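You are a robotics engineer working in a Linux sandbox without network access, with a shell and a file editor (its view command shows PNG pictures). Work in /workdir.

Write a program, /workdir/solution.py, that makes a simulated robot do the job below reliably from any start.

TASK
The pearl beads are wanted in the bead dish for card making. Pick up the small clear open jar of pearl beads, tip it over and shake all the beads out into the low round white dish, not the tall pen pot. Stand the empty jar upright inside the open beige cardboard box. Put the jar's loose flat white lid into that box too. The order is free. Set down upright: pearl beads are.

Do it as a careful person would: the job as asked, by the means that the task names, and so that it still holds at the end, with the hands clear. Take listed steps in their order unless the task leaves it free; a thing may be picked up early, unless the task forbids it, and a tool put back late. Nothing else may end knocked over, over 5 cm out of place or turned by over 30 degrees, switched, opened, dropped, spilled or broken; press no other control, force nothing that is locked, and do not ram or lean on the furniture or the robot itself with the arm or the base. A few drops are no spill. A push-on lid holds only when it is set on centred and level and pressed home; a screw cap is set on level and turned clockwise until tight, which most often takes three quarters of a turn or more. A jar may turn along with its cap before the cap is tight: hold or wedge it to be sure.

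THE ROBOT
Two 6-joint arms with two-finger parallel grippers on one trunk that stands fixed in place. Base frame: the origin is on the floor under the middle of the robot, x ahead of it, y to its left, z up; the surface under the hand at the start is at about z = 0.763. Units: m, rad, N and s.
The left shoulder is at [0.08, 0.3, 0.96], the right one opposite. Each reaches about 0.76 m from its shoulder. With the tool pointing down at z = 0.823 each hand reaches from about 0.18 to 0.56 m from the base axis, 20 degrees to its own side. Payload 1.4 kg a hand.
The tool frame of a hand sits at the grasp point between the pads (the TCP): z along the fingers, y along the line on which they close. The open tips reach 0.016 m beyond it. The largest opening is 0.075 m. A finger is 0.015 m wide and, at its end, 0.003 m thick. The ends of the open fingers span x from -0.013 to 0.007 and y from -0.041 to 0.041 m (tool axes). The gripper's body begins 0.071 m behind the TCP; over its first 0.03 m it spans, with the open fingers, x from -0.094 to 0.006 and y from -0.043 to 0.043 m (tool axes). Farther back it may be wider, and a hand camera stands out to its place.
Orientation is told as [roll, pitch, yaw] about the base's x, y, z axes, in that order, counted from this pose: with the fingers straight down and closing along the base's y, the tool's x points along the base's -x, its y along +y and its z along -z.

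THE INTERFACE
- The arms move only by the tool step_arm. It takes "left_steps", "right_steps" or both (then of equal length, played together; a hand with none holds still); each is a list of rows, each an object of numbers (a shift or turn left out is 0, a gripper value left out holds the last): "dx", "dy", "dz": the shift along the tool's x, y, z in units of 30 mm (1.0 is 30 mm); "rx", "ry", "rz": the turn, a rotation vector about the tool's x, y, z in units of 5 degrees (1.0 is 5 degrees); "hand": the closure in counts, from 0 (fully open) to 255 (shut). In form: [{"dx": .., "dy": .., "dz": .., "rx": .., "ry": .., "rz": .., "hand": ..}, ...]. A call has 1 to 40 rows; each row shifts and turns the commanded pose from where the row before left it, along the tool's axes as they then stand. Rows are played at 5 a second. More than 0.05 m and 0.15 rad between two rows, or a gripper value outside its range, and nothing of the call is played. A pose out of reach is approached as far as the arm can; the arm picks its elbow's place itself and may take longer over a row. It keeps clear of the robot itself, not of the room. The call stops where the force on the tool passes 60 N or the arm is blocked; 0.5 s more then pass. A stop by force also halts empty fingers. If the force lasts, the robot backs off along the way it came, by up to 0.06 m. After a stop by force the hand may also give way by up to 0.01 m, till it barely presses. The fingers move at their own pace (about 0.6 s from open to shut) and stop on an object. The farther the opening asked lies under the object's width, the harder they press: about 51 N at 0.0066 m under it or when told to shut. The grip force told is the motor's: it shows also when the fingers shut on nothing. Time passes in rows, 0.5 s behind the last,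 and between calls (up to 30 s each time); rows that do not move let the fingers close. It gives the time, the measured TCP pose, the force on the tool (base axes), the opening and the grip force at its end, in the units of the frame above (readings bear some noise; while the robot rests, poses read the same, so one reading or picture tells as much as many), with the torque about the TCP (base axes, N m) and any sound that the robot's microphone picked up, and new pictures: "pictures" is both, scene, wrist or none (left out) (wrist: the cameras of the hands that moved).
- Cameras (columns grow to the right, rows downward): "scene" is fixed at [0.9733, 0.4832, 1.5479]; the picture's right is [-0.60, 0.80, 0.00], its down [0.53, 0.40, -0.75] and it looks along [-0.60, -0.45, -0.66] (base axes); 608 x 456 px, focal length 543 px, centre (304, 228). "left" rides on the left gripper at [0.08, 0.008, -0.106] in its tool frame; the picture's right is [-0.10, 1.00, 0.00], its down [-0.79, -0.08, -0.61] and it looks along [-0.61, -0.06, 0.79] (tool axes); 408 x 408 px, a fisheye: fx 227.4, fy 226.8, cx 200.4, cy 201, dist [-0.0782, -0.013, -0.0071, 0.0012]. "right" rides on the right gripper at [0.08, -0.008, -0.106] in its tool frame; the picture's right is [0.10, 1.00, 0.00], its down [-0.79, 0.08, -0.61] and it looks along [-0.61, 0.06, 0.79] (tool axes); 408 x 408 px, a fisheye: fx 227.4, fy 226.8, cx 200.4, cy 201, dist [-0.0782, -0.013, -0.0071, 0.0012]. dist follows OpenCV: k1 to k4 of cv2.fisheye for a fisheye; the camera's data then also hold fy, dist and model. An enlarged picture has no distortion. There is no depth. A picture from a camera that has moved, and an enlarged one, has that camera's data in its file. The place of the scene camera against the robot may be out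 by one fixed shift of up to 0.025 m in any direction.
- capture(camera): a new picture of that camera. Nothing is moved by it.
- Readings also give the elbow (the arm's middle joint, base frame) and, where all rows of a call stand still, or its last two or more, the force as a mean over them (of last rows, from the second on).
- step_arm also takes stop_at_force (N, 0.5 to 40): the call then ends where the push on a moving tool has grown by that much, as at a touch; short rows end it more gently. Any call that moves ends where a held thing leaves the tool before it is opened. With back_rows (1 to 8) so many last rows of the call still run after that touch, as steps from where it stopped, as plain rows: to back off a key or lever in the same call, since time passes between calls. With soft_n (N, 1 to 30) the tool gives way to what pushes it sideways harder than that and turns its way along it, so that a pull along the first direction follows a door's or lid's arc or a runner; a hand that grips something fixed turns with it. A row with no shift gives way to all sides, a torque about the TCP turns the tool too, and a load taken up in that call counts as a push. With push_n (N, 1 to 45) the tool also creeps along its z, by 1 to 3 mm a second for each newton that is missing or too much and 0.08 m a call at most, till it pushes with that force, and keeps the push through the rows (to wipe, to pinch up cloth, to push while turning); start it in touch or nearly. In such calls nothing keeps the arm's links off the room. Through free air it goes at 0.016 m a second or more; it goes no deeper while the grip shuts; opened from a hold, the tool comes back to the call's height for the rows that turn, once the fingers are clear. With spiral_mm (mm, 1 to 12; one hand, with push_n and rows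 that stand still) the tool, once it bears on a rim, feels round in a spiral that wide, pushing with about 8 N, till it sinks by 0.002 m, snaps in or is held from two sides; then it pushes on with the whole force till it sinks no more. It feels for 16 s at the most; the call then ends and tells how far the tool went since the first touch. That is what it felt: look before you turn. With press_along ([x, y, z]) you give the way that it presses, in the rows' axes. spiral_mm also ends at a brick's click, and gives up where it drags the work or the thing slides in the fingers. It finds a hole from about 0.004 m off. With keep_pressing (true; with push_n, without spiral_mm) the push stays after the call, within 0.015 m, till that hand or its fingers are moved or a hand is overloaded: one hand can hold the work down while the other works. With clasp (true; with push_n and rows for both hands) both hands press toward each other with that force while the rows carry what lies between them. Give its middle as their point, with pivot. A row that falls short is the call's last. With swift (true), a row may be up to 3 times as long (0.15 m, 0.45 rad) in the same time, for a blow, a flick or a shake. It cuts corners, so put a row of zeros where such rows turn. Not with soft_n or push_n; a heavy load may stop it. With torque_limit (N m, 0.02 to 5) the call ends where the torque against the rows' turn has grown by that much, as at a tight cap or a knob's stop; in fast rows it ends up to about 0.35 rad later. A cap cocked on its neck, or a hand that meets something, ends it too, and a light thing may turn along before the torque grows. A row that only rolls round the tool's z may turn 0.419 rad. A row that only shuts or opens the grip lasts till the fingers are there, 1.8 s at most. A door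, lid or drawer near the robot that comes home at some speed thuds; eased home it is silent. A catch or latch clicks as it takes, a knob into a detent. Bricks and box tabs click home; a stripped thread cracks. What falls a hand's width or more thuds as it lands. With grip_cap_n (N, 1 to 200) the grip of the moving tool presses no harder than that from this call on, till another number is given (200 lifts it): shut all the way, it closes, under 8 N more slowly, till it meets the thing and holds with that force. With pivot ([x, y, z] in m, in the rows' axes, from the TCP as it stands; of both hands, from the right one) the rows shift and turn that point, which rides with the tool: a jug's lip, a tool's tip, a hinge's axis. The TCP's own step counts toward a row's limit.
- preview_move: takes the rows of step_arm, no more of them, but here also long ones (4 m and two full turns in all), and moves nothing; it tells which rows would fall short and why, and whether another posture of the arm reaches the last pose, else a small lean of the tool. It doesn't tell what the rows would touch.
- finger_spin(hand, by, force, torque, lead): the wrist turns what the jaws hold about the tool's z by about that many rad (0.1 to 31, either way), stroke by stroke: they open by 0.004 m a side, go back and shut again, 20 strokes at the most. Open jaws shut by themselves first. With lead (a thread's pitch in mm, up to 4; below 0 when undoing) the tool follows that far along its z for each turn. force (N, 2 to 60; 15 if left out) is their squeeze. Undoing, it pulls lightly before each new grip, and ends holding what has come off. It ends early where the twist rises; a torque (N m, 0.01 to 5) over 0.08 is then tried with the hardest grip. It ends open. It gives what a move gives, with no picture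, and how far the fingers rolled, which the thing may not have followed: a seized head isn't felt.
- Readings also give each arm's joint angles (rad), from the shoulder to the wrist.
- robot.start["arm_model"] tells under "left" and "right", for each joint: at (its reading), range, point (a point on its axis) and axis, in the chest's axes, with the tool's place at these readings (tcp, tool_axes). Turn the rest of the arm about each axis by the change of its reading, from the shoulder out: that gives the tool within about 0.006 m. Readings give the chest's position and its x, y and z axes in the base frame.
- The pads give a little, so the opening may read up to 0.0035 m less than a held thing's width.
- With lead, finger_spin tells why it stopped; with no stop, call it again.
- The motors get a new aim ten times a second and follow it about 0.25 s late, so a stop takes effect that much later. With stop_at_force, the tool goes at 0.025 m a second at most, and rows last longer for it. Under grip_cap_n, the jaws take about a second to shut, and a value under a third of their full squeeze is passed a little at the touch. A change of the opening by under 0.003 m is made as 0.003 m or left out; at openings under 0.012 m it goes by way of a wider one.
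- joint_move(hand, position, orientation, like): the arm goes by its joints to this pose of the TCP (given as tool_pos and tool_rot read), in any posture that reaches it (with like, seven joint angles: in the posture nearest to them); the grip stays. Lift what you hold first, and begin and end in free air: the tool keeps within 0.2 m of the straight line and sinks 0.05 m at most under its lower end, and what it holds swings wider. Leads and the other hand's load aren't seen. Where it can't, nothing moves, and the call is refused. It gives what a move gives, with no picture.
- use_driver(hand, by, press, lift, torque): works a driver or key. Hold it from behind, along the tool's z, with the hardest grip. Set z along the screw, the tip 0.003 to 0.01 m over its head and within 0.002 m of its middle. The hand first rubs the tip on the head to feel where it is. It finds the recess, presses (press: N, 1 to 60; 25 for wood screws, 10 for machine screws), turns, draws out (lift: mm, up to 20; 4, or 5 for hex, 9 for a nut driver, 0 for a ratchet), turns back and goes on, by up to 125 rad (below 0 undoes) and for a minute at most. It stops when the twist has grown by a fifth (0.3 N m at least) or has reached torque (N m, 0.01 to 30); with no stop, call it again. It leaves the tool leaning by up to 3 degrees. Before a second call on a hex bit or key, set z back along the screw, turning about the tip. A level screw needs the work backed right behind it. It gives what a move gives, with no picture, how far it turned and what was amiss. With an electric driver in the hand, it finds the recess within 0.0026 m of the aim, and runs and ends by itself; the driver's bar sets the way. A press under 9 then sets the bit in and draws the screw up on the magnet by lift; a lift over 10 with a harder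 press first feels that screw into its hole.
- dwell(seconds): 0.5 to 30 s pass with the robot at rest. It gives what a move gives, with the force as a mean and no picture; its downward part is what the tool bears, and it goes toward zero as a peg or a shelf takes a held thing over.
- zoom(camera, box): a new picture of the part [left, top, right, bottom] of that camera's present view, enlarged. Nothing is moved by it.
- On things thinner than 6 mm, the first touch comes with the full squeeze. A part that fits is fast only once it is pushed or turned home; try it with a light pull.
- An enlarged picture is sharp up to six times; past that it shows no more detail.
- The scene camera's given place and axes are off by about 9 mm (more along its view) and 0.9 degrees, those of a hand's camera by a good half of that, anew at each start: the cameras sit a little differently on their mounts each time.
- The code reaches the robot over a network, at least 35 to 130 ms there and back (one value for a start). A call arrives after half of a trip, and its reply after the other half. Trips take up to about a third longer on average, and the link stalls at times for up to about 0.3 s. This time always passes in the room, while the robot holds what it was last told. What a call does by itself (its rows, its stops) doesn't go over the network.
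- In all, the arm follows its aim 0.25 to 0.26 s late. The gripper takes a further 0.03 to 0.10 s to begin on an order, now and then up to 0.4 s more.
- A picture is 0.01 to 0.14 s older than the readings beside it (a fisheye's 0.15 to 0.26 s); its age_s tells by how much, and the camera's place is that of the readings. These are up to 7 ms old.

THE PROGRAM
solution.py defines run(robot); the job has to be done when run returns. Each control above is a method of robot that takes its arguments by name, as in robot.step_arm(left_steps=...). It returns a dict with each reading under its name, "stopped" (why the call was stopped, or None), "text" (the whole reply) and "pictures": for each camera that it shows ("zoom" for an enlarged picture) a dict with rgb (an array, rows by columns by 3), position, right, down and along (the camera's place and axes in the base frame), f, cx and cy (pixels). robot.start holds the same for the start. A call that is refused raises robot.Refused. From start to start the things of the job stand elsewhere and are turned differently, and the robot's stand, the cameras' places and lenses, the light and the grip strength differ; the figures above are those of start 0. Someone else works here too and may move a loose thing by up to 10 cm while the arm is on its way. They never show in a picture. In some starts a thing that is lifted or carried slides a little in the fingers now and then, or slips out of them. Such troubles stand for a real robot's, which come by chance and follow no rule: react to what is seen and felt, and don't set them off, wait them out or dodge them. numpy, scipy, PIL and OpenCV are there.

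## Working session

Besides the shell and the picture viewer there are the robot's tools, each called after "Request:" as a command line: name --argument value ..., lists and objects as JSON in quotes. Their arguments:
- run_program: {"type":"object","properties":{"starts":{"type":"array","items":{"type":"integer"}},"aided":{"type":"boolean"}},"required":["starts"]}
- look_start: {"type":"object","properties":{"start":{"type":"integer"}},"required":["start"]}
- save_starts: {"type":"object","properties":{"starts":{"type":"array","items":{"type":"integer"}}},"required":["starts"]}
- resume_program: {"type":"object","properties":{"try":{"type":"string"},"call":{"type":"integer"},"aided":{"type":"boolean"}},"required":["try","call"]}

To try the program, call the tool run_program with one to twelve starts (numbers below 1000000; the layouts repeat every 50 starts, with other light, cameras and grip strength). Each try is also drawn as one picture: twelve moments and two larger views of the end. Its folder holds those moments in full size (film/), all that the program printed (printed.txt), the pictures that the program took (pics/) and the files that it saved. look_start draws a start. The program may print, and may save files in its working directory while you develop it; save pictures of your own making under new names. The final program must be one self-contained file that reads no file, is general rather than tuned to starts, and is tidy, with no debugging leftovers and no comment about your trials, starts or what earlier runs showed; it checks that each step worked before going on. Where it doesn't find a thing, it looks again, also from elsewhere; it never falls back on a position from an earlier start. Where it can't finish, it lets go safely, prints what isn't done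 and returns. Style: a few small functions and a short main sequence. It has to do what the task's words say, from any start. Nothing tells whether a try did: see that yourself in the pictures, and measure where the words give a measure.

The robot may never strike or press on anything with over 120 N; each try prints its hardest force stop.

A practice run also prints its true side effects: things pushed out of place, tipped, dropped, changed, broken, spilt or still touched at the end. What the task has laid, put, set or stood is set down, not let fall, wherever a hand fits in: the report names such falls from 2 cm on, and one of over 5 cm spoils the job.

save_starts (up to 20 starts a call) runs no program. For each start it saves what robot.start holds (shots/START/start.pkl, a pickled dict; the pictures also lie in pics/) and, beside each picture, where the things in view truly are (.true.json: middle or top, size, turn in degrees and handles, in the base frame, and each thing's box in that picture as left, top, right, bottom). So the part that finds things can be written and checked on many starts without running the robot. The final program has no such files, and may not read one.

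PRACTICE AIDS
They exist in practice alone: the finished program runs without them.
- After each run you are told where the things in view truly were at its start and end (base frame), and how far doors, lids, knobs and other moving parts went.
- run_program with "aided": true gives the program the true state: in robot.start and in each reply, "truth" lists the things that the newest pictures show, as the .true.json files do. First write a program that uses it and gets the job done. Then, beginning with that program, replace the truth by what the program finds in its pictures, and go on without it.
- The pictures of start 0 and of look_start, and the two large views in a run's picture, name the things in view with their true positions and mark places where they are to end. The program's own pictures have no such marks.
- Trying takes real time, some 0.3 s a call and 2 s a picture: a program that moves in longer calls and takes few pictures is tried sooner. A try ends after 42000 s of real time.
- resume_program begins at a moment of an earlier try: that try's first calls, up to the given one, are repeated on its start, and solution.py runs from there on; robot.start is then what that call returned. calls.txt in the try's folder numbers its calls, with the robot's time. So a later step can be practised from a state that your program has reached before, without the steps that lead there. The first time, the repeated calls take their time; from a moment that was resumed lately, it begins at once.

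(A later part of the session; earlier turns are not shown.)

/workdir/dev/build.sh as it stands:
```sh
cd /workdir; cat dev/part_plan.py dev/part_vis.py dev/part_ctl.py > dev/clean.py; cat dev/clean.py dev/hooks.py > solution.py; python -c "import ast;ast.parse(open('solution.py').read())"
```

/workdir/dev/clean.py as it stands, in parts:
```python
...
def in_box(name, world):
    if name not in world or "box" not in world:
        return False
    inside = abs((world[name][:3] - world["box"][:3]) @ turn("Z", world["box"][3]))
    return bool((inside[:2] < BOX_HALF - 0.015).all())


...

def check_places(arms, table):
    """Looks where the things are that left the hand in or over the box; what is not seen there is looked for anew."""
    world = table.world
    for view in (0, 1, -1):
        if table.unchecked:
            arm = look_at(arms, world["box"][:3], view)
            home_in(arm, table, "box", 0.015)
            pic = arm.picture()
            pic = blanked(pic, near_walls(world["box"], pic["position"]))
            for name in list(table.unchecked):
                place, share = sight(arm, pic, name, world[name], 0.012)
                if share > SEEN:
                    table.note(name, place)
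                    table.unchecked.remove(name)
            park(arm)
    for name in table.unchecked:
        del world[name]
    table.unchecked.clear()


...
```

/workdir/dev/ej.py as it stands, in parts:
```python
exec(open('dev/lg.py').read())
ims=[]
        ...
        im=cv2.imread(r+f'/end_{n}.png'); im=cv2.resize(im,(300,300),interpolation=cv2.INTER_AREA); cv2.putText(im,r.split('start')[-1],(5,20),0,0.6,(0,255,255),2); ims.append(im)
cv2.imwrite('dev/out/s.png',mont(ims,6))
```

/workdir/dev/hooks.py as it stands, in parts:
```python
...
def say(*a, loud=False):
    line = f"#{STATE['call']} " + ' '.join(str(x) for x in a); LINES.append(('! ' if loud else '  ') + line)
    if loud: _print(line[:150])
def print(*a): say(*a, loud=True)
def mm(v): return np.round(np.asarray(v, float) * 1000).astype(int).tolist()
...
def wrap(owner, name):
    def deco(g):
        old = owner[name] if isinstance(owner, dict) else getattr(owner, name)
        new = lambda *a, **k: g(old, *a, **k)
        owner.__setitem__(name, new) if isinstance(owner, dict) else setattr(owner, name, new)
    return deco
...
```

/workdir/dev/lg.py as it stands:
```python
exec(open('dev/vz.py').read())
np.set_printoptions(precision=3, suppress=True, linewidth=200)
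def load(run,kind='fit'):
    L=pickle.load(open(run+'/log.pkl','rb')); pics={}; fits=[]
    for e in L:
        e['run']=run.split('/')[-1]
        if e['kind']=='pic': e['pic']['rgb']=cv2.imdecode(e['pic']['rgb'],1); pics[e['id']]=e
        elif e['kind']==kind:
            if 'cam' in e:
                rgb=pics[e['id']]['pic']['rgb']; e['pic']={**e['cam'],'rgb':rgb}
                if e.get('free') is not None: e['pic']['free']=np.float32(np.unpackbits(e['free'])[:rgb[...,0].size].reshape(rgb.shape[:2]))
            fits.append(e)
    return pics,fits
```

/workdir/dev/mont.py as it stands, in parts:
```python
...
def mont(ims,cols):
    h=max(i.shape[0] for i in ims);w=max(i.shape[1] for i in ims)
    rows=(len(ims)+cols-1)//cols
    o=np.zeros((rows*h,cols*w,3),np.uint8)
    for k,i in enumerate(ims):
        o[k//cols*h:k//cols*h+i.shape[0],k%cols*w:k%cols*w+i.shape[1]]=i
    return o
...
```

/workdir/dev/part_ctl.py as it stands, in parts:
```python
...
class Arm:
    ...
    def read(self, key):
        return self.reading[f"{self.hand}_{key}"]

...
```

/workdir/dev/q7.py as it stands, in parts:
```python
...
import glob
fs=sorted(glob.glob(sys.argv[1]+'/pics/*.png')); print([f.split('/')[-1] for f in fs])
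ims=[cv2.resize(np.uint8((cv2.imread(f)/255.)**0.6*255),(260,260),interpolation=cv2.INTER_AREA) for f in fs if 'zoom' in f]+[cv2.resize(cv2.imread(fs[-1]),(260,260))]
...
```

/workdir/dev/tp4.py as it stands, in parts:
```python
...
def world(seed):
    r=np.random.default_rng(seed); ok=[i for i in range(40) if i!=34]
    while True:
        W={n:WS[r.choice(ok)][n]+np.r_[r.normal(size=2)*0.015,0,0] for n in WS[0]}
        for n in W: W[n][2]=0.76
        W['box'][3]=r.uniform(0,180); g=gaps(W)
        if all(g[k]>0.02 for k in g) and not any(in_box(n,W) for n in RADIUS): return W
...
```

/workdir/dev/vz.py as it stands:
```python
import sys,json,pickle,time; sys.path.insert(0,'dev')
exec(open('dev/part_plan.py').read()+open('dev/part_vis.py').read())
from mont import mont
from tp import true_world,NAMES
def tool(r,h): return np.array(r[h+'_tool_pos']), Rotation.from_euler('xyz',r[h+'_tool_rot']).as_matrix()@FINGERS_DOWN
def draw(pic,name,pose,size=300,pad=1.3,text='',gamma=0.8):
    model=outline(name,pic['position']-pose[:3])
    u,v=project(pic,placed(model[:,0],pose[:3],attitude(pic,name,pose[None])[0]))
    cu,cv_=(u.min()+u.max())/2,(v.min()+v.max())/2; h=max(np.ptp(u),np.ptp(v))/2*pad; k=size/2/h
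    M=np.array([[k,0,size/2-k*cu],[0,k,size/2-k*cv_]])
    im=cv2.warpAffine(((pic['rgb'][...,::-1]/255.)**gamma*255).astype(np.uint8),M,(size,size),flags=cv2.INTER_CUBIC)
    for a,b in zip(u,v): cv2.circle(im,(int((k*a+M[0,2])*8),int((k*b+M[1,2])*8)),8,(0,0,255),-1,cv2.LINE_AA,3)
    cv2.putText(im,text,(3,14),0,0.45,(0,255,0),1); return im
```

Request:
run_program --starts '[355,357,358,360,361,362,363,364,365,366,367,386]'

```text
start 355: the program ran to its end; ended at 260 s after 162 calls; force stops 0; side effects: none; picture: runs/034_start355/film.png
truly, at the start (base frame, m): pearl beads jar middle [0.492, 0.058, 0.789], turned -79.0 degrees; bead dish middle [0.433, 0.326, 0.779], turned 148.0 degrees; card box top [0.553, -0.119, 0.757], turned -37.0 degrees; jar lid middle [0.474, 0.161, 0.762], turned -83.0 degrees; card box middle [0.553, -0.119, 0.786], turned -37.0 degrees; cover of the winter card middle [0.738, 0.373, 0.759], turned to -0.0 degrees (shut 0.0, open 170.0); gift tag middle [0.785, 0.221, 0.765], turned -117.0 degrees; craft mat middle [0.788, 0.399, 0.757], turned -83.0 degrees; paper sheet middle [0.639, 0.639, 0.757], its own corners [[0.604, 0.762, 0.756], [0.512, 0.657, 0.756], [0.675, 0.515, 0.759], [0.767, 0.621, 0.759]], 100% lying open; paper sheet middle [0.642, 0.644, 0.758], its own corners [[0.603, 0.766, 0.756], [0.514, 0.659, 0.756], [0.68, 0.521, 0.759], [0.769, 0.628, 0.759]], 100% lying open
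truly, at the end (base frame, m): pearl beads jar middle [0.525, -0.163, 0.793], turned -70.0 degrees; bead dish middle [0.433, 0.326, 0.779], turned 148.0 degrees; card box top [0.554, -0.117, 0.757], turned -37.0 degrees; jar lid middle [0.579, -0.118, 0.766], turned -120.0 degrees; card box middle [0.554, -0.117, 0.786], turned -37.0 degrees
truly, parts that move: cover of the winter card turns from 0 (shut) to 170 (open) degrees: -0 at the start, -0 to -0 on the way, -0 at the end; press cover plate turns from 0 (shut) to 108 (open) degrees: 0 at the start, 0 to 0 on the way, 0 at the end; press bed slides from 0 (shut) to 250 (open) mm: 0 at the start, 0 to 0 on the way, 0 at the end; press crank turns from 0 (shut) to 1800 (open) degrees: 0 at the start, 0 to 0 on the way, 0 at the end; floating hinge of the press cover slides from 0 (shut) to 1 (open) mm: -0.3 at the start, -0.3 to -0.3 on the way, -0.3 at the end

start 357: the program ran to its end; ended at 239 s after 153 calls; force stops 0; side effects: none; picture: runs/034_start357/film.png
truly, at the start (base frame, m): pearl beads jar middle [0.529, -0.022, 0.796], turned -123.0 degrees; bead dish middle [0.341, 0.166, 0.786], turned 9.0 degrees; card box top [0.424, -0.302, 0.764], turned -22.0 degrees; jar lid middle [0.425, 0.011, 0.769], turned -96.0 degrees; card box middle [0.424, -0.302, 0.793], turned -22.0 degrees; paper sheet middle [0.693, 0.44, 0.765], its own corners [[0.687, 0.568, 0.763], [0.573, 0.486, 0.763], [0.7, 0.311, 0.766], [0.813, 0.393, 0.766]], 100% lying open; paper sheet middle [0.697, 0.444, 0.765], its own corners [[0.687, 0.572, 0.763], [0.576, 0.487, 0.763], [0.706, 0.316, 0.766], [0.818, 0.4, 0.766]], 100% lying open; press cover plate middle [0.712, -0.512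, 0.805], turned to 0.0 degrees (shut 0.0, open 108.0); cover of the winter card middle [0.73, 0.159, 0.766], turned to -0.0 degrees (shut 0.0, open 170.0); press bed middle [0.715, -0.511, 0.797], slid to 0.0 (shut 0.0, open 0.25); gift tag middle [0.795, 0.308, 0.775], turned -83.0 degrees; craft mat middle [0.784, 0.173, 0.764], turned -96.0 degrees
truly, at the end (base frame, m): pearl beads jar middle [0.4, -0.352, 0.8], turned -93.0 degrees; bead dish middle [0.341, 0.166, 0.786], turned 9.0 degrees; card box top [0.425, -0.298, 0.764], turned -22.0 degrees; jar lid middle [0.438, -0.272, 0.773], turned -144.0 degrees; card box middle [0.425, -0.298, 0.793], turned -22.0 degrees
truly, parts that move: press cover plate turns from 0 (shut) to 108 (open) degrees: 0 at the start, 0 to 0 on the way, 0 at the end; cover of the winter card turns from 0 (shut) to 170 (open) degrees: -0 at the start, -0 to -0 on the way, -0 at the end; press bed slides from 0 (shut) to 250 (open) mm: 0 at the start, 0 to 0 on the way, 0 at the end; press crank turns from 0 (shut) to 1800 (open) degrees: 0 at the start, 0 to 0 on the way, 0 at the end

start 358: the program ran to its end; ended at 267 s after 178 calls; force stops 0; side effects: none; picture: runs/034_start358/film.png
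truly, at the start (base frame, m): pearl beads jar middle [0.599, 0.012, 0.787], turned -146.0 degrees; bead dish middle [0.474, 0.225, 0.777], turned 43.0 degrees; card box top [0.524, -0.228, 0.756], turned 79.0 degrees; jar lid middle [0.461, 0.049, 0.76], turned -94.0 degrees; card box middle [0.524, -0.228, 0.784], turned 79.0 degrees; paper sheet middle [0.711, 0.489, 0.756], its own corners [[0.699, 0.617, 0.754], [0.589, 0.53, 0.754], [0.723, 0.361, 0.757], [0.833, 0.448, 0.757]], 100% lying open; paper sheet middle [0.714, 0.493, 0.756], its own corners [[0.699, 0.621, 0.755], [0.591, 0.532, 0.755], [0.729, 0.366, 0.758], [0.837, 0.455, 0.758]], 100% lying open; cover of the winter card middle [0.759, 0.21, 0.758], turned to -0.0 degrees (shut 0.0, open 170.0); press cover plate middle [0.77, -0.461, 0.797], turned to 0.0 degrees (shut 0.0, open 108.0); press bed middle [0.773, -0.46, 0.789], slid to 0.0 (shut 0.0, open 0.25); gift tag middle [0.818, 0.362, 0.767], turned -80.0 degrees; craft mat middle [0.813, 0.227, 0.756], turned -94.0 degrees
truly, at the end (base frame, m): pearl beads jar middle [0.478, -0.219, 0.791], turned 165.0 degrees; bead dish middle [0.474, 0.225, 0.777], turned 43.0 degrees; card box top [0.524, -0.228, 0.756], turned 79.0 degrees; jar lid middle [0.543, -0.239, 0.764], turned -69.0 degrees; card box middle [0.524, -0.228, 0.784], turned 79.0 degrees
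truly, parts that move: cover of the winter card turns from 0 (shut) to 170 (open) degrees: -0 at the start, -0 to -0 on the way, -0 at the end; press cover plate turns from 0 (shut) to 108 (open) degrees: 0 at the start, 0 to 0 on the way, 0 at the end; press bed slides from 0 (shut) to 250 (open) mm: 0 at the start, 0 to 0 on the way, 0 at the end; press crank turns from 0 (shut) to 1800 (open) degrees: 0 at the start, 0 to 0 on the way, 0 at the end; press roller turns from 0 (shut) to 360 (open) degrees: -0 at the start, -0 to -0 on the way, -0 at the end
Trouble: the jar is not where it was

start 360: the program ran to its end; ended at 203 s after 120 calls; force stops 0; side effects: none; picture: runs/034_start360/film.png
truly, at the start (base frame, m): pearl beads jar middle [0.555, 0.006, 0.783], turned 16.0 degrees; bead dish middle [0.427, 0.255, 0.773], turned -145.0 degrees; card box top [0.508, -0.226, 0.751], turned 49.0 degrees; jar lid middle [0.5, 0.108, 0.756], turned -91.0 degrees; card box middle [0.508, -0.226, 0.78], turned 49.0 degrees; cover of the winter card middle [0.79, 0.285, 0.753], turned to -0.0 degrees (shut 0.0, open 170.0); paper sheet middle [0.726, 0.561, 0.752], its own corners [[0.707, 0.688, 0.75], [0.602, 0.596, 0.75], [0.746, 0.434, 0.753], [0.85, 0.527, 0.753]], 100% lying open; paper sheet middle [0.729, 0.566, 0.752], its own corners [[0.707, 0.692, 0.75], [0.604, 0.597, 0.75], [0.751, 0.439, 0.753], [0.854, 0.534, 0.753]], 100% lying open
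truly, at the end (base frame, m): pearl beads jar middle [0.487, -0.213, 0.787], turned 24.0 degrees; bead dish middle [0.427, 0.255, 0.773], turned -145.0 degrees; card box top [0.505, -0.225, 0.751], turned 49.0 degrees; jar lid middle [0.547, -0.229, 0.76], turned -91.0 degrees; card box middle [0.505, -0.225, 0.78], turned 49.0 degrees
truly, parts that move: cover of the winter card turns from 0 (shut) to 170 (open) degrees: -0 at the start, -0 to -0 on the way, -0 at the end; press cover plate turns from 0 (shut) to 108 (open) degrees: 0 at the start, 0 to 0 on the way, 0 at the end; press bed slides from 0 (shut) to 250 (open) mm: 0 at the start, 0 to 0 on the way, 0 at the end; press crank turns from 0 (shut) to 1800 (open) degrees: 0 at the start, 0 to 0 on the way, 0 at the end; press roller turns from 0 (shut) to 360 (open) degrees: -0 at the start, -0 to -0 on the way, -0 at the end

start 361: the program ran to its end; ended at 208 s after 127 calls; force stops 0; side effects: none; picture: runs/034_start361/film.png
truly, at the start (base frame, m): pearl beads jar middle [0.524, 0.076, 0.794], turned -162.0 degrees; bead dish middle [0.474, 0.389, 0.784], turned 166.0 degrees; card box top [0.582, -0.11, 0.763], turned 157.0 degrees; jar lid middle [0.486, 0.196, 0.767], turned -83.0 degrees; card box middle [0.582, -0.11, 0.791], turned 157.0 degrees; cover of the winter card middle [0.75, 0.409, 0.765], turned to -0.0 degrees (shut 0.0, open 170.0); gift tag middle [0.797, 0.257, 0.771], turned -117.0 degrees; craft mat middle [0.799, 0.435, 0.763], turned -83.0 degrees
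truly, at the end (base frame, m): pearl beads jar middle [0.571, -0.162, 0.798], turned -177.0 degrees; bead dish middle [0.474, 0.389, 0.784], turned 166.0 degrees; card box top [0.583, -0.11, 0.763], turned 157.0 degrees; jar lid middle [0.624, -0.095, 0.771], turned -134.0 degrees; card box middle [0.583, -0.11, 0.791], turned 157.0 degrees
truly, parts that move: cover of the winter card turns from 0 (shut) to 170 (open) degrees: -0 at the start, -0 to -0 on the way, -0 at the end; press cover plate turns from 0 (shut) to 108 (open) degrees: 0 at the start, 0 to 0 on the way, 0 at the end; press bed slides from 0 (shut) to 250 (open) mm: 0 at the start, 0 to 0 on the way, 0 at the end; press crank turns from 0 (shut) to 1800 (open) degrees: 0 at the start, 0 to 0 on the way, 0 at the end; press roller turns from 0 (shut) to 360 (open) degrees: -0 at the start, -0 to -0 on the way, -0 at the end; roller bearings slides from 0 (shut) to 3 (open) mm: -0 at the start, -0 to -0 on the way, -0 at the end

start 362: the program ran to its end; ended at 244 s after 156 calls; force stops 0; side effects: none; picture: runs/034_start362/film.png
truly, at the start (base frame, m): pearl beads jar middle [0.617, -0.05, 0.797], turned 138.0 degrees; bead dish middle [0.485, 0.206, 0.787], turned 1.0 degrees; card box top [0.47, -0.206, 0.766], turned 1.0 degrees; jar lid middle [0.421, 0.093, 0.77], turned -90.0 degrees; card box middle [0.47, -0.206, 0.794], turned 1.0 degrees; cover of the winter card middle [0.709, 0.271, 0.768], turned to -0.0 degrees (shut 0.0, open 170.0); paper sheet middle [0.643, 0.547, 0.766], its own corners [[0.623, 0.674, 0.764], [0.519, 0.58, 0.764], [0.664, 0.42, 0.767], [0.768, 0.513, 0.767]], 100% lying open; paper sheet middle [0.646, 0.551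, 0.766], its own corners [[0.623, 0.678, 0.765], [0.521, 0.582, 0.765], [0.669, 0.425, 0.768], [0.771, 0.521, 0.768]], 100% lying open; craft mat middle [0.762, 0.291, 0.766], turned -90.0 degrees; press cover plate middle [0.761, -0.398, 0.807], turned to 0.0 degrees (shut 0.0, open 108.0); press bed middle [0.764, -0.397, 0.799], slid to 0.0 (shut 0.0, open 0.25); gift tag middle [0.737, 0.115, 0.774], turned -124.0 degrees; gift tag middle [0.759, 0.427, 0.777], turned -77.0 degrees; gift tag middle [0.833, 0.356, 0.774], turned -70.0 degrees
truly, at the end (base frame, m): pearl beads jar middle [0.47, -0.262, 0.801], turned -175.0 degrees; bead dish middle [0.485, 0.206, 0.787], turned 1.0 degrees; card box top [0.47, -0.206, 0.766], turned 1.0 degrees; jar lid middle [0.47, -0.176, 0.774], turned -122.0 degrees; card box middle [0.47, -0.206, 0.794], turned 1.0 degrees
truly, parts that move: cover of the winter card turns from 0 (shut) to 170 (open) degrees: -0 at the start, -0 to -0 on the way, -0 at the end; press cover plate turns from 0 (shut) to 108 (open) degrees: 0 at the start, 0 to 0 on the way, 0 at the end; press bed slides from 0 (shut) to 250 (open) mm: 0 at the start, 0 to 0 on the way, 0 at the end; press crank turns from 0 (shut) to 1800 (open) degrees: 0 at the start, 0 to 0 on the way, 0 at the end; press roller turns from 0 (shut) to 360 (open) degrees: -0 at the start, -0 to -0 on the way, -0 at the end

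start 363: the program ran to its end; ended at 250 s after 158 calls; force stops 0; side effects: none; picture: runs/034_start363/film.png
truly, at the start (base frame, m): pearl beads jar middle [0.628, -0.048, 0.792], turned -83.0 degrees; bead dish middle [0.499, 0.206, 0.782], turned -100.0 degrees; card box top [0.593, -0.244, 0.76], turned -176.0 degrees; jar lid middle [0.477, 0.054, 0.765], turned -93.0 degrees; card box middle [0.593, -0.244, 0.789], turned -176.0 degrees; paper sheet middle [0.722, 0.497, 0.76], its own corners [[0.708, 0.625, 0.759], [0.6, 0.537, 0.759], [0.736, 0.369, 0.762], [0.844, 0.457, 0.762]], 100% lying open; paper sheet middle [0.725, 0.501, 0.761], its own corners [[0.708, 0.629, 0.759], [0.602, 0.538, 0.759], [0.742, 0.374, 0.762], [0.848, 0.464, 0.762]], 100% lying open; cover of the winter card middle [0.774, 0.219, 0.762], turned to -0.0 degrees (shut 0.0, open 170.0); press cover plate middle [0.792, -0.453, 0.801], turned to 0.0 degrees (shut 0.0, open 108.0); press bed middle [0.795, -0.452, 0.793], slid to 0.0 (shut 0.0, open 0.25)
truly, at the end (base frame, m): pearl beads jar middle [0.632, -0.283, 0.796], turned -126.0 degrees; bead dish middle [0.499, 0.206, 0.782], turned -100.0 degrees; card box top [0.594, -0.248, 0.76], turned -175.0 degrees; jar lid middle [0.581, -0.218, 0.769], turned -124.0 degrees; card box middle [0.594, -0.248, 0.789], turned -175.0 degrees
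truly, parts that move: cover of the winter card turns from 0 (shut) to 170 (open) degrees: -0 at the start, -0 to -0 on the way, -0 at the end; press cover plate turns from 0 (shut) to 108 (open) degrees: 0 at the start, 0 to 0 on the way, 0 at the end; press bed slides from 0 (shut) to 250 (open) mm: 0 at the start, 0 to 0 on the way, 0 at the end; press crank turns from 0 (shut) to 1800 (open) degrees: 0 at the start, 0 to 0 on the way, 0 at the end; roller bearings slides from 0 (shut) to 3 (open) mm: -0 at the start, -0 to -0 on the way, -0 at the end; press roller turns from 0 (shut) to 360 (open) degrees: -0 at the start, -0 to -0 on the way, -0 at the end

start 364: the program ran to its end; ended at 276 s after 181 calls; force stops 0; side effects: none; picture: runs/034_start364/film.png
truly, at the start (base frame, m): pearl beads jar middle [0.569, 0.063, 0.787], turned -17.0 degrees; bead dish middle [0.429, 0.277, 0.777], turned -117.0 degrees; card box top [0.592, -0.144, 0.755], turned 50.0 degrees; jar lid middle [0.423, 0.075, 0.76], turned -87.0 degrees; card box middle [0.592, -0.144, 0.784], turned 50.0 degrees; cover of the winter card middle [0.702, 0.268, 0.757], turned to -0.0 degrees (shut 0.0, open 170.0); paper sheet middle [0.623, 0.54, 0.756], its own corners [[0.596, 0.666, 0.754], [0.497, 0.567, 0.754], [0.649, 0.415, 0.757], [0.748, 0.513, 0.757]], 100% lying open; paper sheet middle [0.625, 0.545, 0.756], its own corners [[0.596, 0.67, 0.754], [0.499, 0.569, 0.754], [0.655, 0.42, 0.757], [0.752, 0.52, 0.757]], 100% lying open; craft mat middle [0.754, 0.291, 0.755], turned -87.0 degrees; gift tag middle [0.744, 0.426, 0.766], turned -74.0 degrees; gift tag middle [0.738, 0.114, 0.764], turned -121.0 degrees; press cover plate middle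 [0.788, -0.397, 0.796], turned to 0.0 degrees (shut 0.0, open 108.0); press bed middle [0.791, -0.396, 0.788], slid to 0.0 (shut 0.0, open 0.25); gift tag middle [0.822, 0.359, 0.763], turned -67.0 degrees
truly, at the end (base frame, m): pearl beads jar middle [0.554, -0.111, 0.791], turned -88.0 degrees; bead dish middle [0.429, 0.277, 0.777], turned -117.0 degrees; card box top [0.592, -0.144, 0.755], turned 49.0 degrees; jar lid middle [0.615, -0.163, 0.764], turned -96.0 degrees; card box middle [0.592, -0.144, 0.784], turned 49.0 degrees; paper sheet middle [0.623, 0.54, 0.756], its own corners [[0.596, 0.666, 0.754], [0.497, 0.567, 0.754], [0.649, 0.415, 0.757], [0.748, 0.513, 0.757]], 100% lying open; paper sheet middle [0.625, 0.545, 0.756], its own corners [[0.596, 0.67, 0.754], [0.499, 0.569, 0.754], [0.655, 0.42, 0.757], [0.752, 0.52, 0.757]], 100% lying open
truly, parts that move: cover of the winter card turns from 0 (shut) to 170 (open) degrees: -0 at the start, -0 to -0 on the way, -0 at the end; press cover plate turns from 0 (shut) to 108 (open) degrees: 0 at the start, 0 to 0 on the way, 0 at the end; press bed slides from 0 (shut) to 250 (open) mm: 0 at the start, 0 to 0 on the way, 0 at the end; press crank turns from 0 (shut) to 1800 (open) degrees: 0 at the start, 0 to 0 on the way, 0 at the end; press roller turns from 0 (shut) to 360 (open) degrees: -0 at the start, -0 to -0 on the way, -0 at the end; roller bearings slides from 0 (shut) to 3 (open) mm: -0 at the start, -0 to -0 on the way, -0 at the end; floating hinge of the press cover slides from 0 (shut) to 1 (open) mm: -0.3 at the start, -0.3 to -0.3 on the way, -0.3 at the end
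Trouble: the jar is not where it was

start 365: the program ran to its end; ended at 262 s after 169 calls; force stops 0; side effects: none; picture: runs/034_start365/film.png
truly, at the start (base frame, m): pearl beads jar middle [0.599, 0.049, 0.79], turned -10.0 degrees; bead dish middle [0.464, 0.289, 0.78], turned 175.0 degrees; card box top [0.475, -0.209, 0.759], turned -29.0 degrees; jar lid middle [0.485, 0.071, 0.763], turned -88.0 degrees; card box middle [0.475, -0.209, 0.787], turned -29.0 degrees; cover of the winter card middle [0.768, 0.259, 0.761], turned to -0.0 degrees (shut 0.0, open 170.0); paper sheet middle [0.693, 0.532, 0.759], its own corners [[0.669, 0.658, 0.757], [0.568, 0.562, 0.757], [0.718, 0.406, 0.76], [0.819, 0.503, 0.76]], 100% lying open; paper sheet middle [0.696, 0.537, 0.759], its own corners [[0.669, 0.662, 0.758], [0.57, 0.563, 0.758], [0.723, 0.411, 0.761], [0.822, 0.51, 0.761]], 100% lying open; craft mat middle [0.82, 0.28, 0.759], turned -88.0 degrees; gift tag middle [0.812, 0.416, 0.769], turned -75.0 degrees
truly, at the end (base frame, m): pearl beads jar middle [0.451, -0.257, 0.794], turned -4.0 degrees; bead dish middle [0.464, 0.289, 0.78], turned 175.0 degrees; card box top [0.475, -0.209, 0.759], turned -29.0 degrees; jar lid middle [0.498, -0.192, 0.767], turned -140.0 degrees; card box middle [0.475, -0.209, 0.787], turned -29.0 degrees
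truly, parts that move: cover of the winter card turns from 0 (shut) to 170 (open) degrees: -0 at the start, -0 to -0 on the way, -0 at the end; press cover plate turns from 0 (shut) to 108 (open) degrees: 0 at the start, 0 to 0 on the way, 0 at the end; press bed slides from 0 (shut) to 250 (open) mm: 0 at the start, 0 to 0 on the way, 0 at the end; floating hinge of the press cover slides from 0 (shut) to 1 (open) mm: -0.3 at the start, -0.3 to -0.3 on the way, -0.3 at the end
Trouble: the lid stands elsewhere

start 366: the program ran to its end; ended at 239 s after 158 calls; force stops 0; side effects: none; picture: runs/034_start366/film.png
truly, at the start (base frame, m): pearl beads jar middle [0.553, 0.089, 0.788], turned 119.0 degrees; bead dish middle [0.428, 0.285, 0.778], turned 148.0 degrees; card box top [0.627, -0.122, 0.757], turned -130.0 degrees; jar lid middle [0.463, 0.092, 0.761], turned -89.0 degrees; card box middle [0.627, -0.122, 0.785], turned -130.0 degrees; cover of the winter card middle [0.745, 0.279, 0.759], turned to -0.0 degrees (shut 0.0, open 170.0); paper sheet middle [0.672, 0.552, 0.757], its own corners [[0.648, 0.679, 0.756], [0.547, 0.582, 0.756], [0.696, 0.426, 0.759], [0.797, 0.523, 0.759]], 100% lying open; paper sheet middle [0.674, 0.557, 0.757], its own corners [[0.648, 0.683, 0.756], [0.549, 0.584, 0.756], [0.701, 0.431, 0.759], [0.8, 0.53, 0.759]], 100% lying open; craft mat middle [0.797, 0.3, 0.757], turned -89.0 degrees; gift tag middle [0.79, 0.436, 0.768], turned -75.0 degrees; gift tag middle [0.778, 0.123, 0.765], turned -122.0 degrees; press cover plate middle [0.818, -0.388, 0.798], turned to 0.0 degrees (shut 0.0, open 108.0); press bed middle [0.82, -0.387, 0.79], slid to 0.0 (shut 0.0, open 0.25)
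truly, at the end (base frame, m): pearl beads jar middle [0.653, -0.172, 0.792], turned 104.0 degrees; bead dish middle [0.428, 0.285, 0.778], turned 148.0 degrees; card box top [0.627, -0.122, 0.757], turned -130.0 degrees; jar lid middle [0.625, -0.09, 0.765], turned -67.0 degrees; card box middle [0.627, -0.122, 0.785], turned -130.0 degrees
truly, parts that move: cover of the winter card turns from 0 (shut) to 170 (open) degrees: -0 at the start, -0 to -0 on the way, -0 at the end; press cover plate turns from 0 (shut) to 108 (open) degrees: 0 at the start, 0 to 0 on the way, 0 at the end; press bed slides from 0 (shut) to 250 (open) mm: 0 at the start, 0 to 0 on the way, 0 at the end; press crank turns from 0 (shut) to 1800 (open) degrees: 0 at the start, 0 to 0 on the way, 0 at the end; press roller turns from 0 (shut) to 360 (open) degrees: -0 at the start, -0 to -0 on the way, -0 at the end; floating hinge of the press cover slides from 0 (shut) to 1 (open) mm: -0.3 at the start, -0.3 to -0.3 on the way, -0.3 at the end; roller bearings slides from 0 (shut) to 3 (open) mm: -0 at the start, -0 to -0 on the way, -0 at the end

start 367: the program ran to its end; ended at 289 s after 181 calls; force stops 0; side effects: none; picture: runs/034_start367/film.png
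truly, at the start (base frame, m): pearl beads jar middle [0.583, -0.03, 0.79], turned 11.0 degrees; bead dish middle [0.403, 0.183, 0.78], turned 22.0 degrees; card box top [0.521, -0.212, 0.758], turned -7.0 degrees; jar lid middle [0.414, 0.075, 0.763], turned -87.0 degrees; card box middle [0.521, -0.212, 0.787], turned -7.0 degrees; cover of the winter card middle [0.694, 0.268, 0.76], turned to -0.0 degrees (shut 0.0, open 170.0); paper sheet middle [0.615, 0.539, 0.759], its own corners [[0.588, 0.665, 0.757], [0.489, 0.567, 0.757], [0.641, 0.414, 0.76], [0.74, 0.512, 0.76]], 100% lying open; paper sheet middle [0.617, 0.544, 0.759], its own corners [[0.588, 0.669, 0.757], [0.491, 0.569, 0.757], [0.646, 0.419, 0.76], [0.743, 0.519, 0.76]], 100% lying open; craft mat middle [0.745, 0.29, 0.758], turned -87.0 degrees; gift tag middle [0.736, 0.425, 0.769], turned -74.0 degrees; gift tag middle [0.729, 0.112, 0.767], turned -121.0 degrees; press cover plate middle [0.778, -0.398, 0.799], turned to 0.0 degrees (shut 0.0, open 108.0); press bed middle [0.78, -0.397, 0.791], slid to 0.0 (shut 0.0, open 0.25); gift tag middle [0.814, 0.358, 0.766], turned -67.0 degrees
truly, at the end (base frame, m): pearl beads jar middle [0.51, -0.27, 0.794], turned 51.0 degrees; bead dish middle [0.403, 0.183, 0.78], turned 22.0 degrees; card box top [0.521, -0.211, 0.758], turned -7.0 degrees; jar lid middle [0.538, -0.184, 0.767], turned -155.0 degrees; card box middle [0.521, -0.211, 0.787], turned -7.0 degrees; paper sheet middle [0.615, 0.539, 0.759], its own corners [[0.588, 0.665, 0.757], [0.489, 0.567, 0.757], [0.641, 0.414, 0.76], [0.74, 0.512, 0.76]], 100% lying open; paper sheet middle [0.617, 0.544, 0.759], its own corners [[0.588, 0.669, 0.757], [0.491, 0.569, 0.757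], [0.646, 0.419, 0.76], [0.743, 0.519, 0.76]], 100% lying open
truly, parts that move: cover of the winter card turns from 0 (shut) to 170 (open) degrees: -0 at the start, -0 to -0 on the way, -0 at the end; press cover plate turns from 0 (shut) to 108 (open) degrees: 0 at the start, 0 to 0 on the way, 0 at the end; press bed slides from 0 (shut) to 250 (open) mm: 0 at the start, 0 to 0 on the way, 0 at the end; press crank turns from 0 (shut) to 1800 (open) degrees: 0 at the start, 0 to 0 on the way, 0 at the end; press roller turns from 0 (shut) to 360 (open) degrees: -0 at the start, -0 to -0 on the way, -0 at the end; roller bearings slides from 0 (shut) to 3 (open) mm: -0 at the start, -0 to -0 on the way, -0 at the end
Trouble: the jar is not where it was

start 386: the program ran to its end; ended at 377 s after 230 calls; force stops 0; side effects: none; picture: runs/034_start386/film.png
truly, at the start (base frame, m): pearl beads jar middle [0.703, -0.009, 0.794], turned 40.0 degrees; bead dish middle [0.42, 0.255, 0.784], turned -113.0 degrees; card box top [0.48, -0.193, 0.762], turned 30.0 degrees; jar lid middle [0.447, 0.121, 0.767], turned -92.0 degrees; card box middle [0.48, -0.193, 0.791], turned 30.0 degrees; cover of the winter card middle [0.74, 0.291, 0.764], turned to -0.0 degrees (shut 0.0, open 170.0); press cover plate middle [0.771, -0.38, 0.803], turned to 0.0 degrees (shut 0.0, open 108.0); press bed middle [0.774, -0.379, 0.795], slid to 0.0 (shut 0.0, open 0.25); gift tag middle [0.763, 0.134, 0.77], turned -126.0 degrees; paper sheet middle [0.683, 0.568, 0.762], its own corners [[0.667, 0.696, 0.761], [0.56, 0.606, 0.761], [0.7, 0.441, 0.764], [0.806, 0.531, 0.764]], 100% lying open; craft mat middle [0.793, 0.309, 0.762], turned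 -92.0 degrees; paper sheet middle [0.686, 0.573, 0.763], its own corners [[0.667, 0.7, 0.761], [0.563, 0.607, 0.761], [0.705, 0.446, 0.764], [0.81, 0.538, 0.764]], 100% lying open; gift tag middle [0.795, 0.445, 0.773], turned -78.0 degrees
truly, at the end (base frame, m): pearl beads jar middle [0.457, -0.147, 0.798], turned -77.0 degrees; bead dish middle [0.42, 0.255, 0.784], turned -113.0 degrees; card box top [0.481, -0.193, 0.762], turned 31.0 degrees; jar lid middle [0.498, -0.215, 0.771], turned -117.0 degrees; card box middle [0.481, -0.193, 0.791], turned 31.0 degrees
truly, parts that move: cover of the winter card turns from 0 (shut) to 170 (open) degrees: -0 at the start, -0 to -0 on the way, -0 at the end; press cover plate turns from 0 (shut) to 108 (open) degrees: 0 at the start, 0 to 0 on the way, 0 at the end; press bed slides from 0 (shut) to 250 (open) mm: 0 at the start, 0 to 0 on the way, 0 at the end; press crank turns from 0 (shut) to 1800 (open) degrees: 0 at the start, 0 to 0 on the way, 0 at the end; roller bearings slides from 0 (shut) to 3 (open) mm: -0 at the start, -0 to -0 on the way, -0 at the end; press roller turns from 0 (shut) to 360 (open) degrees: -0 at the start, -0 to -0 on the way, -0 at the end
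Trouble: no safe grip on the jar
Trouble: the jar is not where it was
```

```bash
cd /workdir && ls runs/034_start360 runs/034_start360/film; ls runs/034_start360/pics | grep png | tr '\n' ' '; cat runs/034_start360/pics/$(ls runs/034_start360/pics | grep 'zoom.*json' | grep -v true | tail -1) | head -c 600; python -c "
import cv2,glob
for f in sorted(glob.glob('runs/034_start360/film/*.png'))[-4:]: print(f,cv2.imread(f).shape)
print(cv2.imread('runs/034_start360/film.png').shape)"
```

```text
runs/034_start360:
calls.txt
film
film.png
pics
printed.txt
solution.py

runs/034_start360/film:
00_0s.png
01_14s.png
02_29s.png
03_52s.png
04_71s.png
05_76s.png
06_94s.png
07_108s.png
08_129s.png
09_154s.png
10_177s.png
11_203s.png
000_left.png 000_right.png 000_scene.png 001_left.png 002_right.png 008_scene.png 009_zoom.png 010_zoom.png 011_zoom.png 013_zoom.png 017_right.png 023_right.png 025_right.png 031_right.png 034_right.png 035_right.png 053_right.png 054_right.png 059_scene.png 060_zoom.png 061_zoom.png 066_left.png 069_left.png 072_left.png 078_left.png 082_left.png 084_left.png 087_left.png 094_zoom.png 096_zoom.png 099_zoom.png 101_zoom.png 103_zoom.png 120_left.png 121_zoom.png 125_left.png 126_left.png 142_right.png 143_right.png {"position": [0.4109, 0.3473, 0.9674], "right": [0.9728, -0.089, 0.2139], "down": [-0.1508, -0.9443, 0.2928], "along": [0.1759, -0.3171, -0.9319], "f": 744.4, "cx": 228.9, "cy": 384.3, "age_s": 0.237}runs/034_start360/film/08_129s.png (400, 640, 3)
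runs/034_start360/film/09_154s.png (400, 640, 3)
runs/034_start360/film/10_177s.png (400, 640, 3)
runs/034_start360/film/11_203s.png (400, 640, 3)
(1000, 1280, 3)
```

```bash
cd /workdir && cat > dev/fin.py <<'E'
# hook-less runs: bead-check zoom, last hand view of the box, last film frame -> dev/out/s.png
exec(open('dev/lg.py').read())
import glob,json
rows=[]; H=300
for r in sys.argv[1:]:
    P=sorted(glob.glob(r+'/pics/*.png'))
    z=[p for p in P if 'zoom' in p and json.load(open(p[:-3]+'json'))['position'][2]<1.1][-1]
    h=cv2.imread([p for p in P if 'left' in p or 'right' in p][-1])[40:300,74:334]
    f=cv2.imread(sorted(glob.glob(r+'/film/*.png'))[-1])[:,70:570]
    im=np.hstack([cv2.resize(x,(round(H*x.shape[1]/x.shape[0]),H),interpolation=cv2.INTER_AREA) for x in (cv2.resize(cv2.imread(z),(408,408)),h,f)])
    cv2.putText(im,r.split('start')[-1],(5,20),0,0.7,(0,255,255),2); rows.append(im)
cv2.imwrite('dev/out/s.png',mont(rows,2))
E
python dev/fin.py runs/034_*
```

```text
(no output)
```

View /workdir/dev/out/s.png

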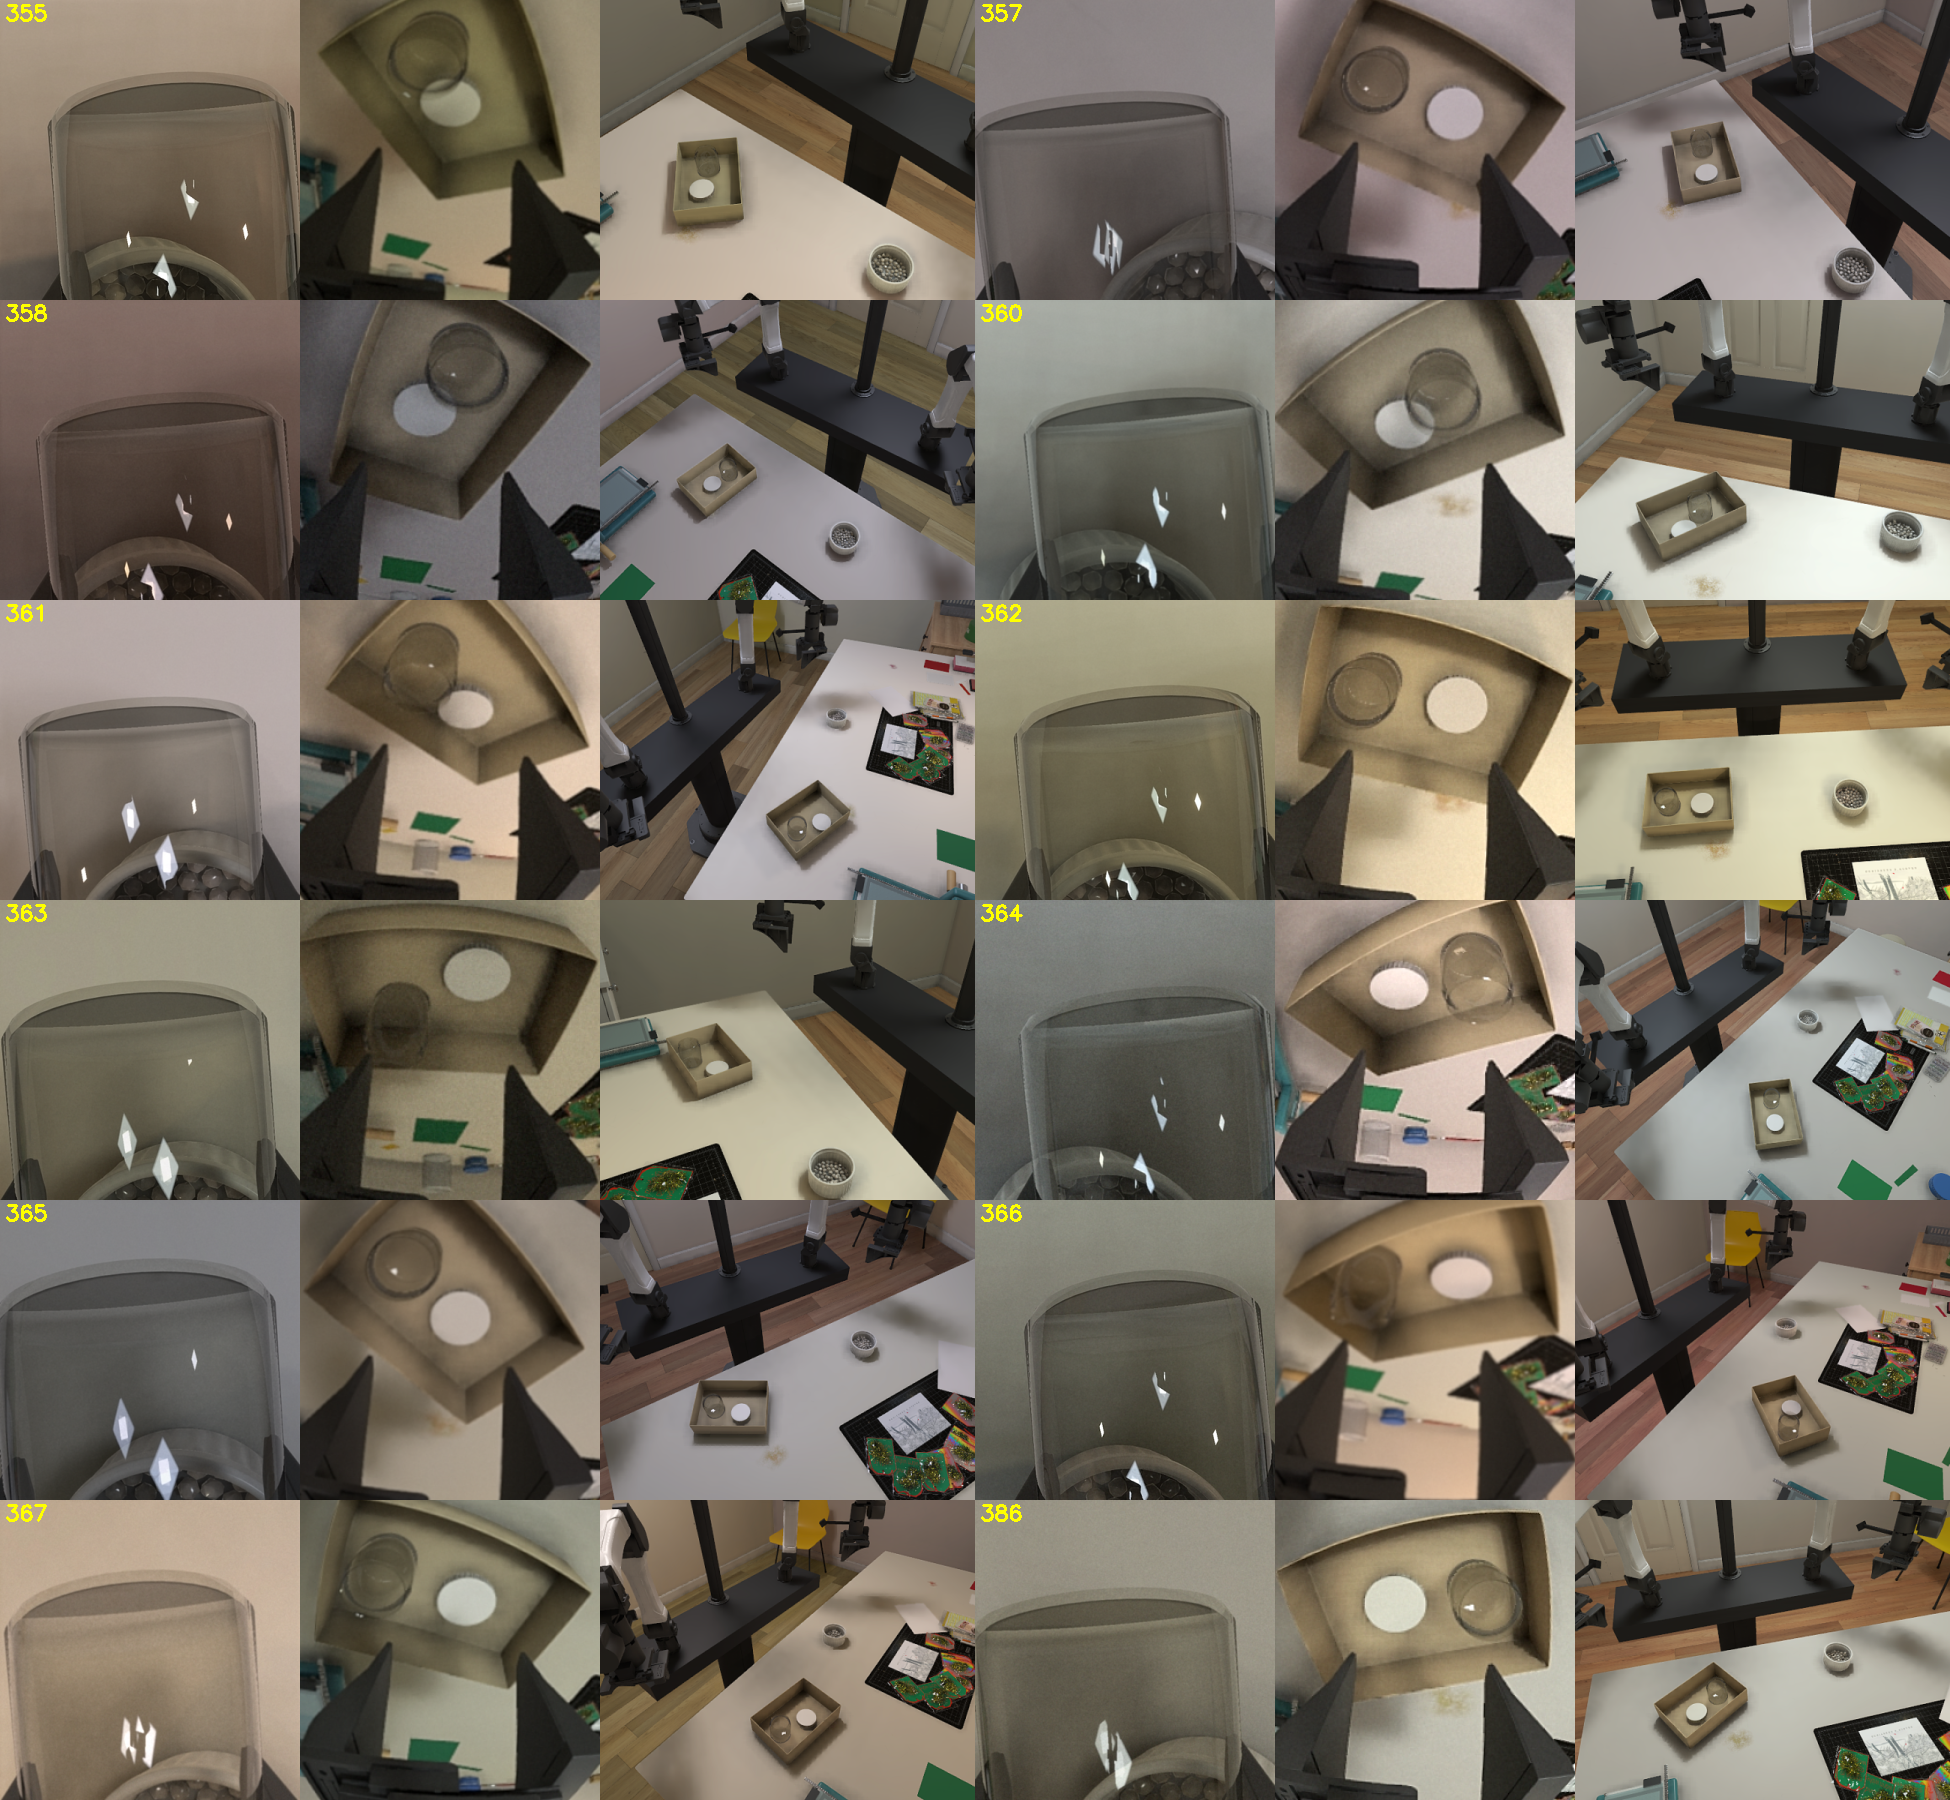

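```bash
cd /workdir && cp dev/clean.py dev/clean_034.py && bash dev/build.sh && cat > dev/faults2.py <<'E'

# ================= the jar is aimed at the lid's edge once (development only)
ONCE = [1]
@wrap(G, 'set_down')
def _(old, arm, table, spot, heading, doubt):
    if arm.held == 'jar' and ONCE and in_box('jar', {**table.world, 'jar': spot}):
        ONCE.clear(); d = (spot - table.world['lid'][:3]) * [1, 1, 0]; say('planned gap', mm(np.linalg.norm(d) - 0.0585), loud=True)
        spot = spot - d + d / np.linalg.norm(d) * 0.052
    return old(arm, table, spot, heading, doubt)
E
cat dev/faults2.py >> solution.py; cat > dev/q25.py <<'E'
exec(open('dev/lg.py').read())
out=[]
for run in sys.argv[1:]:
    L=[e for e in pickle.load(open(run+'/log.pkl','rb')) if e['kind']=='fit' and 'check_places' in e['by']]
    box=None
    for e in L:
        if e['name']=='box': box=e
        elif e['name']=='jar':
            t=e['truth']; out.append(f"{run[-3:]} s{e['share']:.2f} dt{np.linalg.norm(e['pose'][4:]-box['pose'][4:]):.1f} true{t['jar'].get('tilt')} gap{1000*np.linalg.norm(np.subtract(t['jar']['centre'],t['lid']['centre'])[:2])-58.5:.0f}")
print('; '.join(out))
E
python dev/q25.py runs/03[013]_*
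```

```text
220 s0.70 dt1.5 true0 gap26; 223 s0.64 dt0.8 true0 gap5; 224 s0.59 dt7.3 true0 gap7; 225 s0.53 dt1.7 true0 gap26; 226 s0.61 dt0.5 true0 gap9; 227 s0.80 dt2.6 true0 gap16; 228 s0.60 dt3.6 true0 gap17; 229 s0.69 dt3.0 true0 gap28; 230 s0.75 dt5.0 true0 gap25; 231 s0.68 dt3.2 true0 gap22; 232 s0.57 dt0.3 true0 gap19; 233 s0.81 dt3.3 true0 gap24; 234 s0.81 dt1.9 true0 gap24; 235 s0.64 dt1.1 true0 gap30; 236 s0.68 dt2.0 true0 gap22; 237 s0.63 dt0.8 true0 gap11; 238 s0.66 dt2.4 true0 gap34; 239 s0.78 dt2.6 true0 gap27; 250 s0.62 dt0.8 true0 gap25; 251 s0.76 dt2.5 true0 gap25; 252 s0.76 dt3.7 true0 gap22; 253 s0.83 dt2.8 true0 gap28; 254 s0.73 dt2.3 true0 gap15; 259 s0.67 dt0.2 true0 gap12; 306 s0.56 dt0.9 true0 gap29; 309 s0.56 dt0.2 true0 gap36; 321 s0.66 dt1.0 true0 gap16; 324 s0.54 dt2.2 true0 gap7; 326 s0.50 dt6.3 true0 gap6; 327 s0.84 dt2.3 true0 gap26; 332 s0.57 dt0.9 true0 gap4; 333 s0.83 dt2.4 true0 gap22; 334 s0.69 dt0.6 true0 gap15; 336 s0.77 dt1.1 true0 gap18; 337 s0.38 dt1.6 true0 gap27; 337 s0.52 dt1.7 true0 gap27; 339 s0.72 dt2.8 true0 gap16
```

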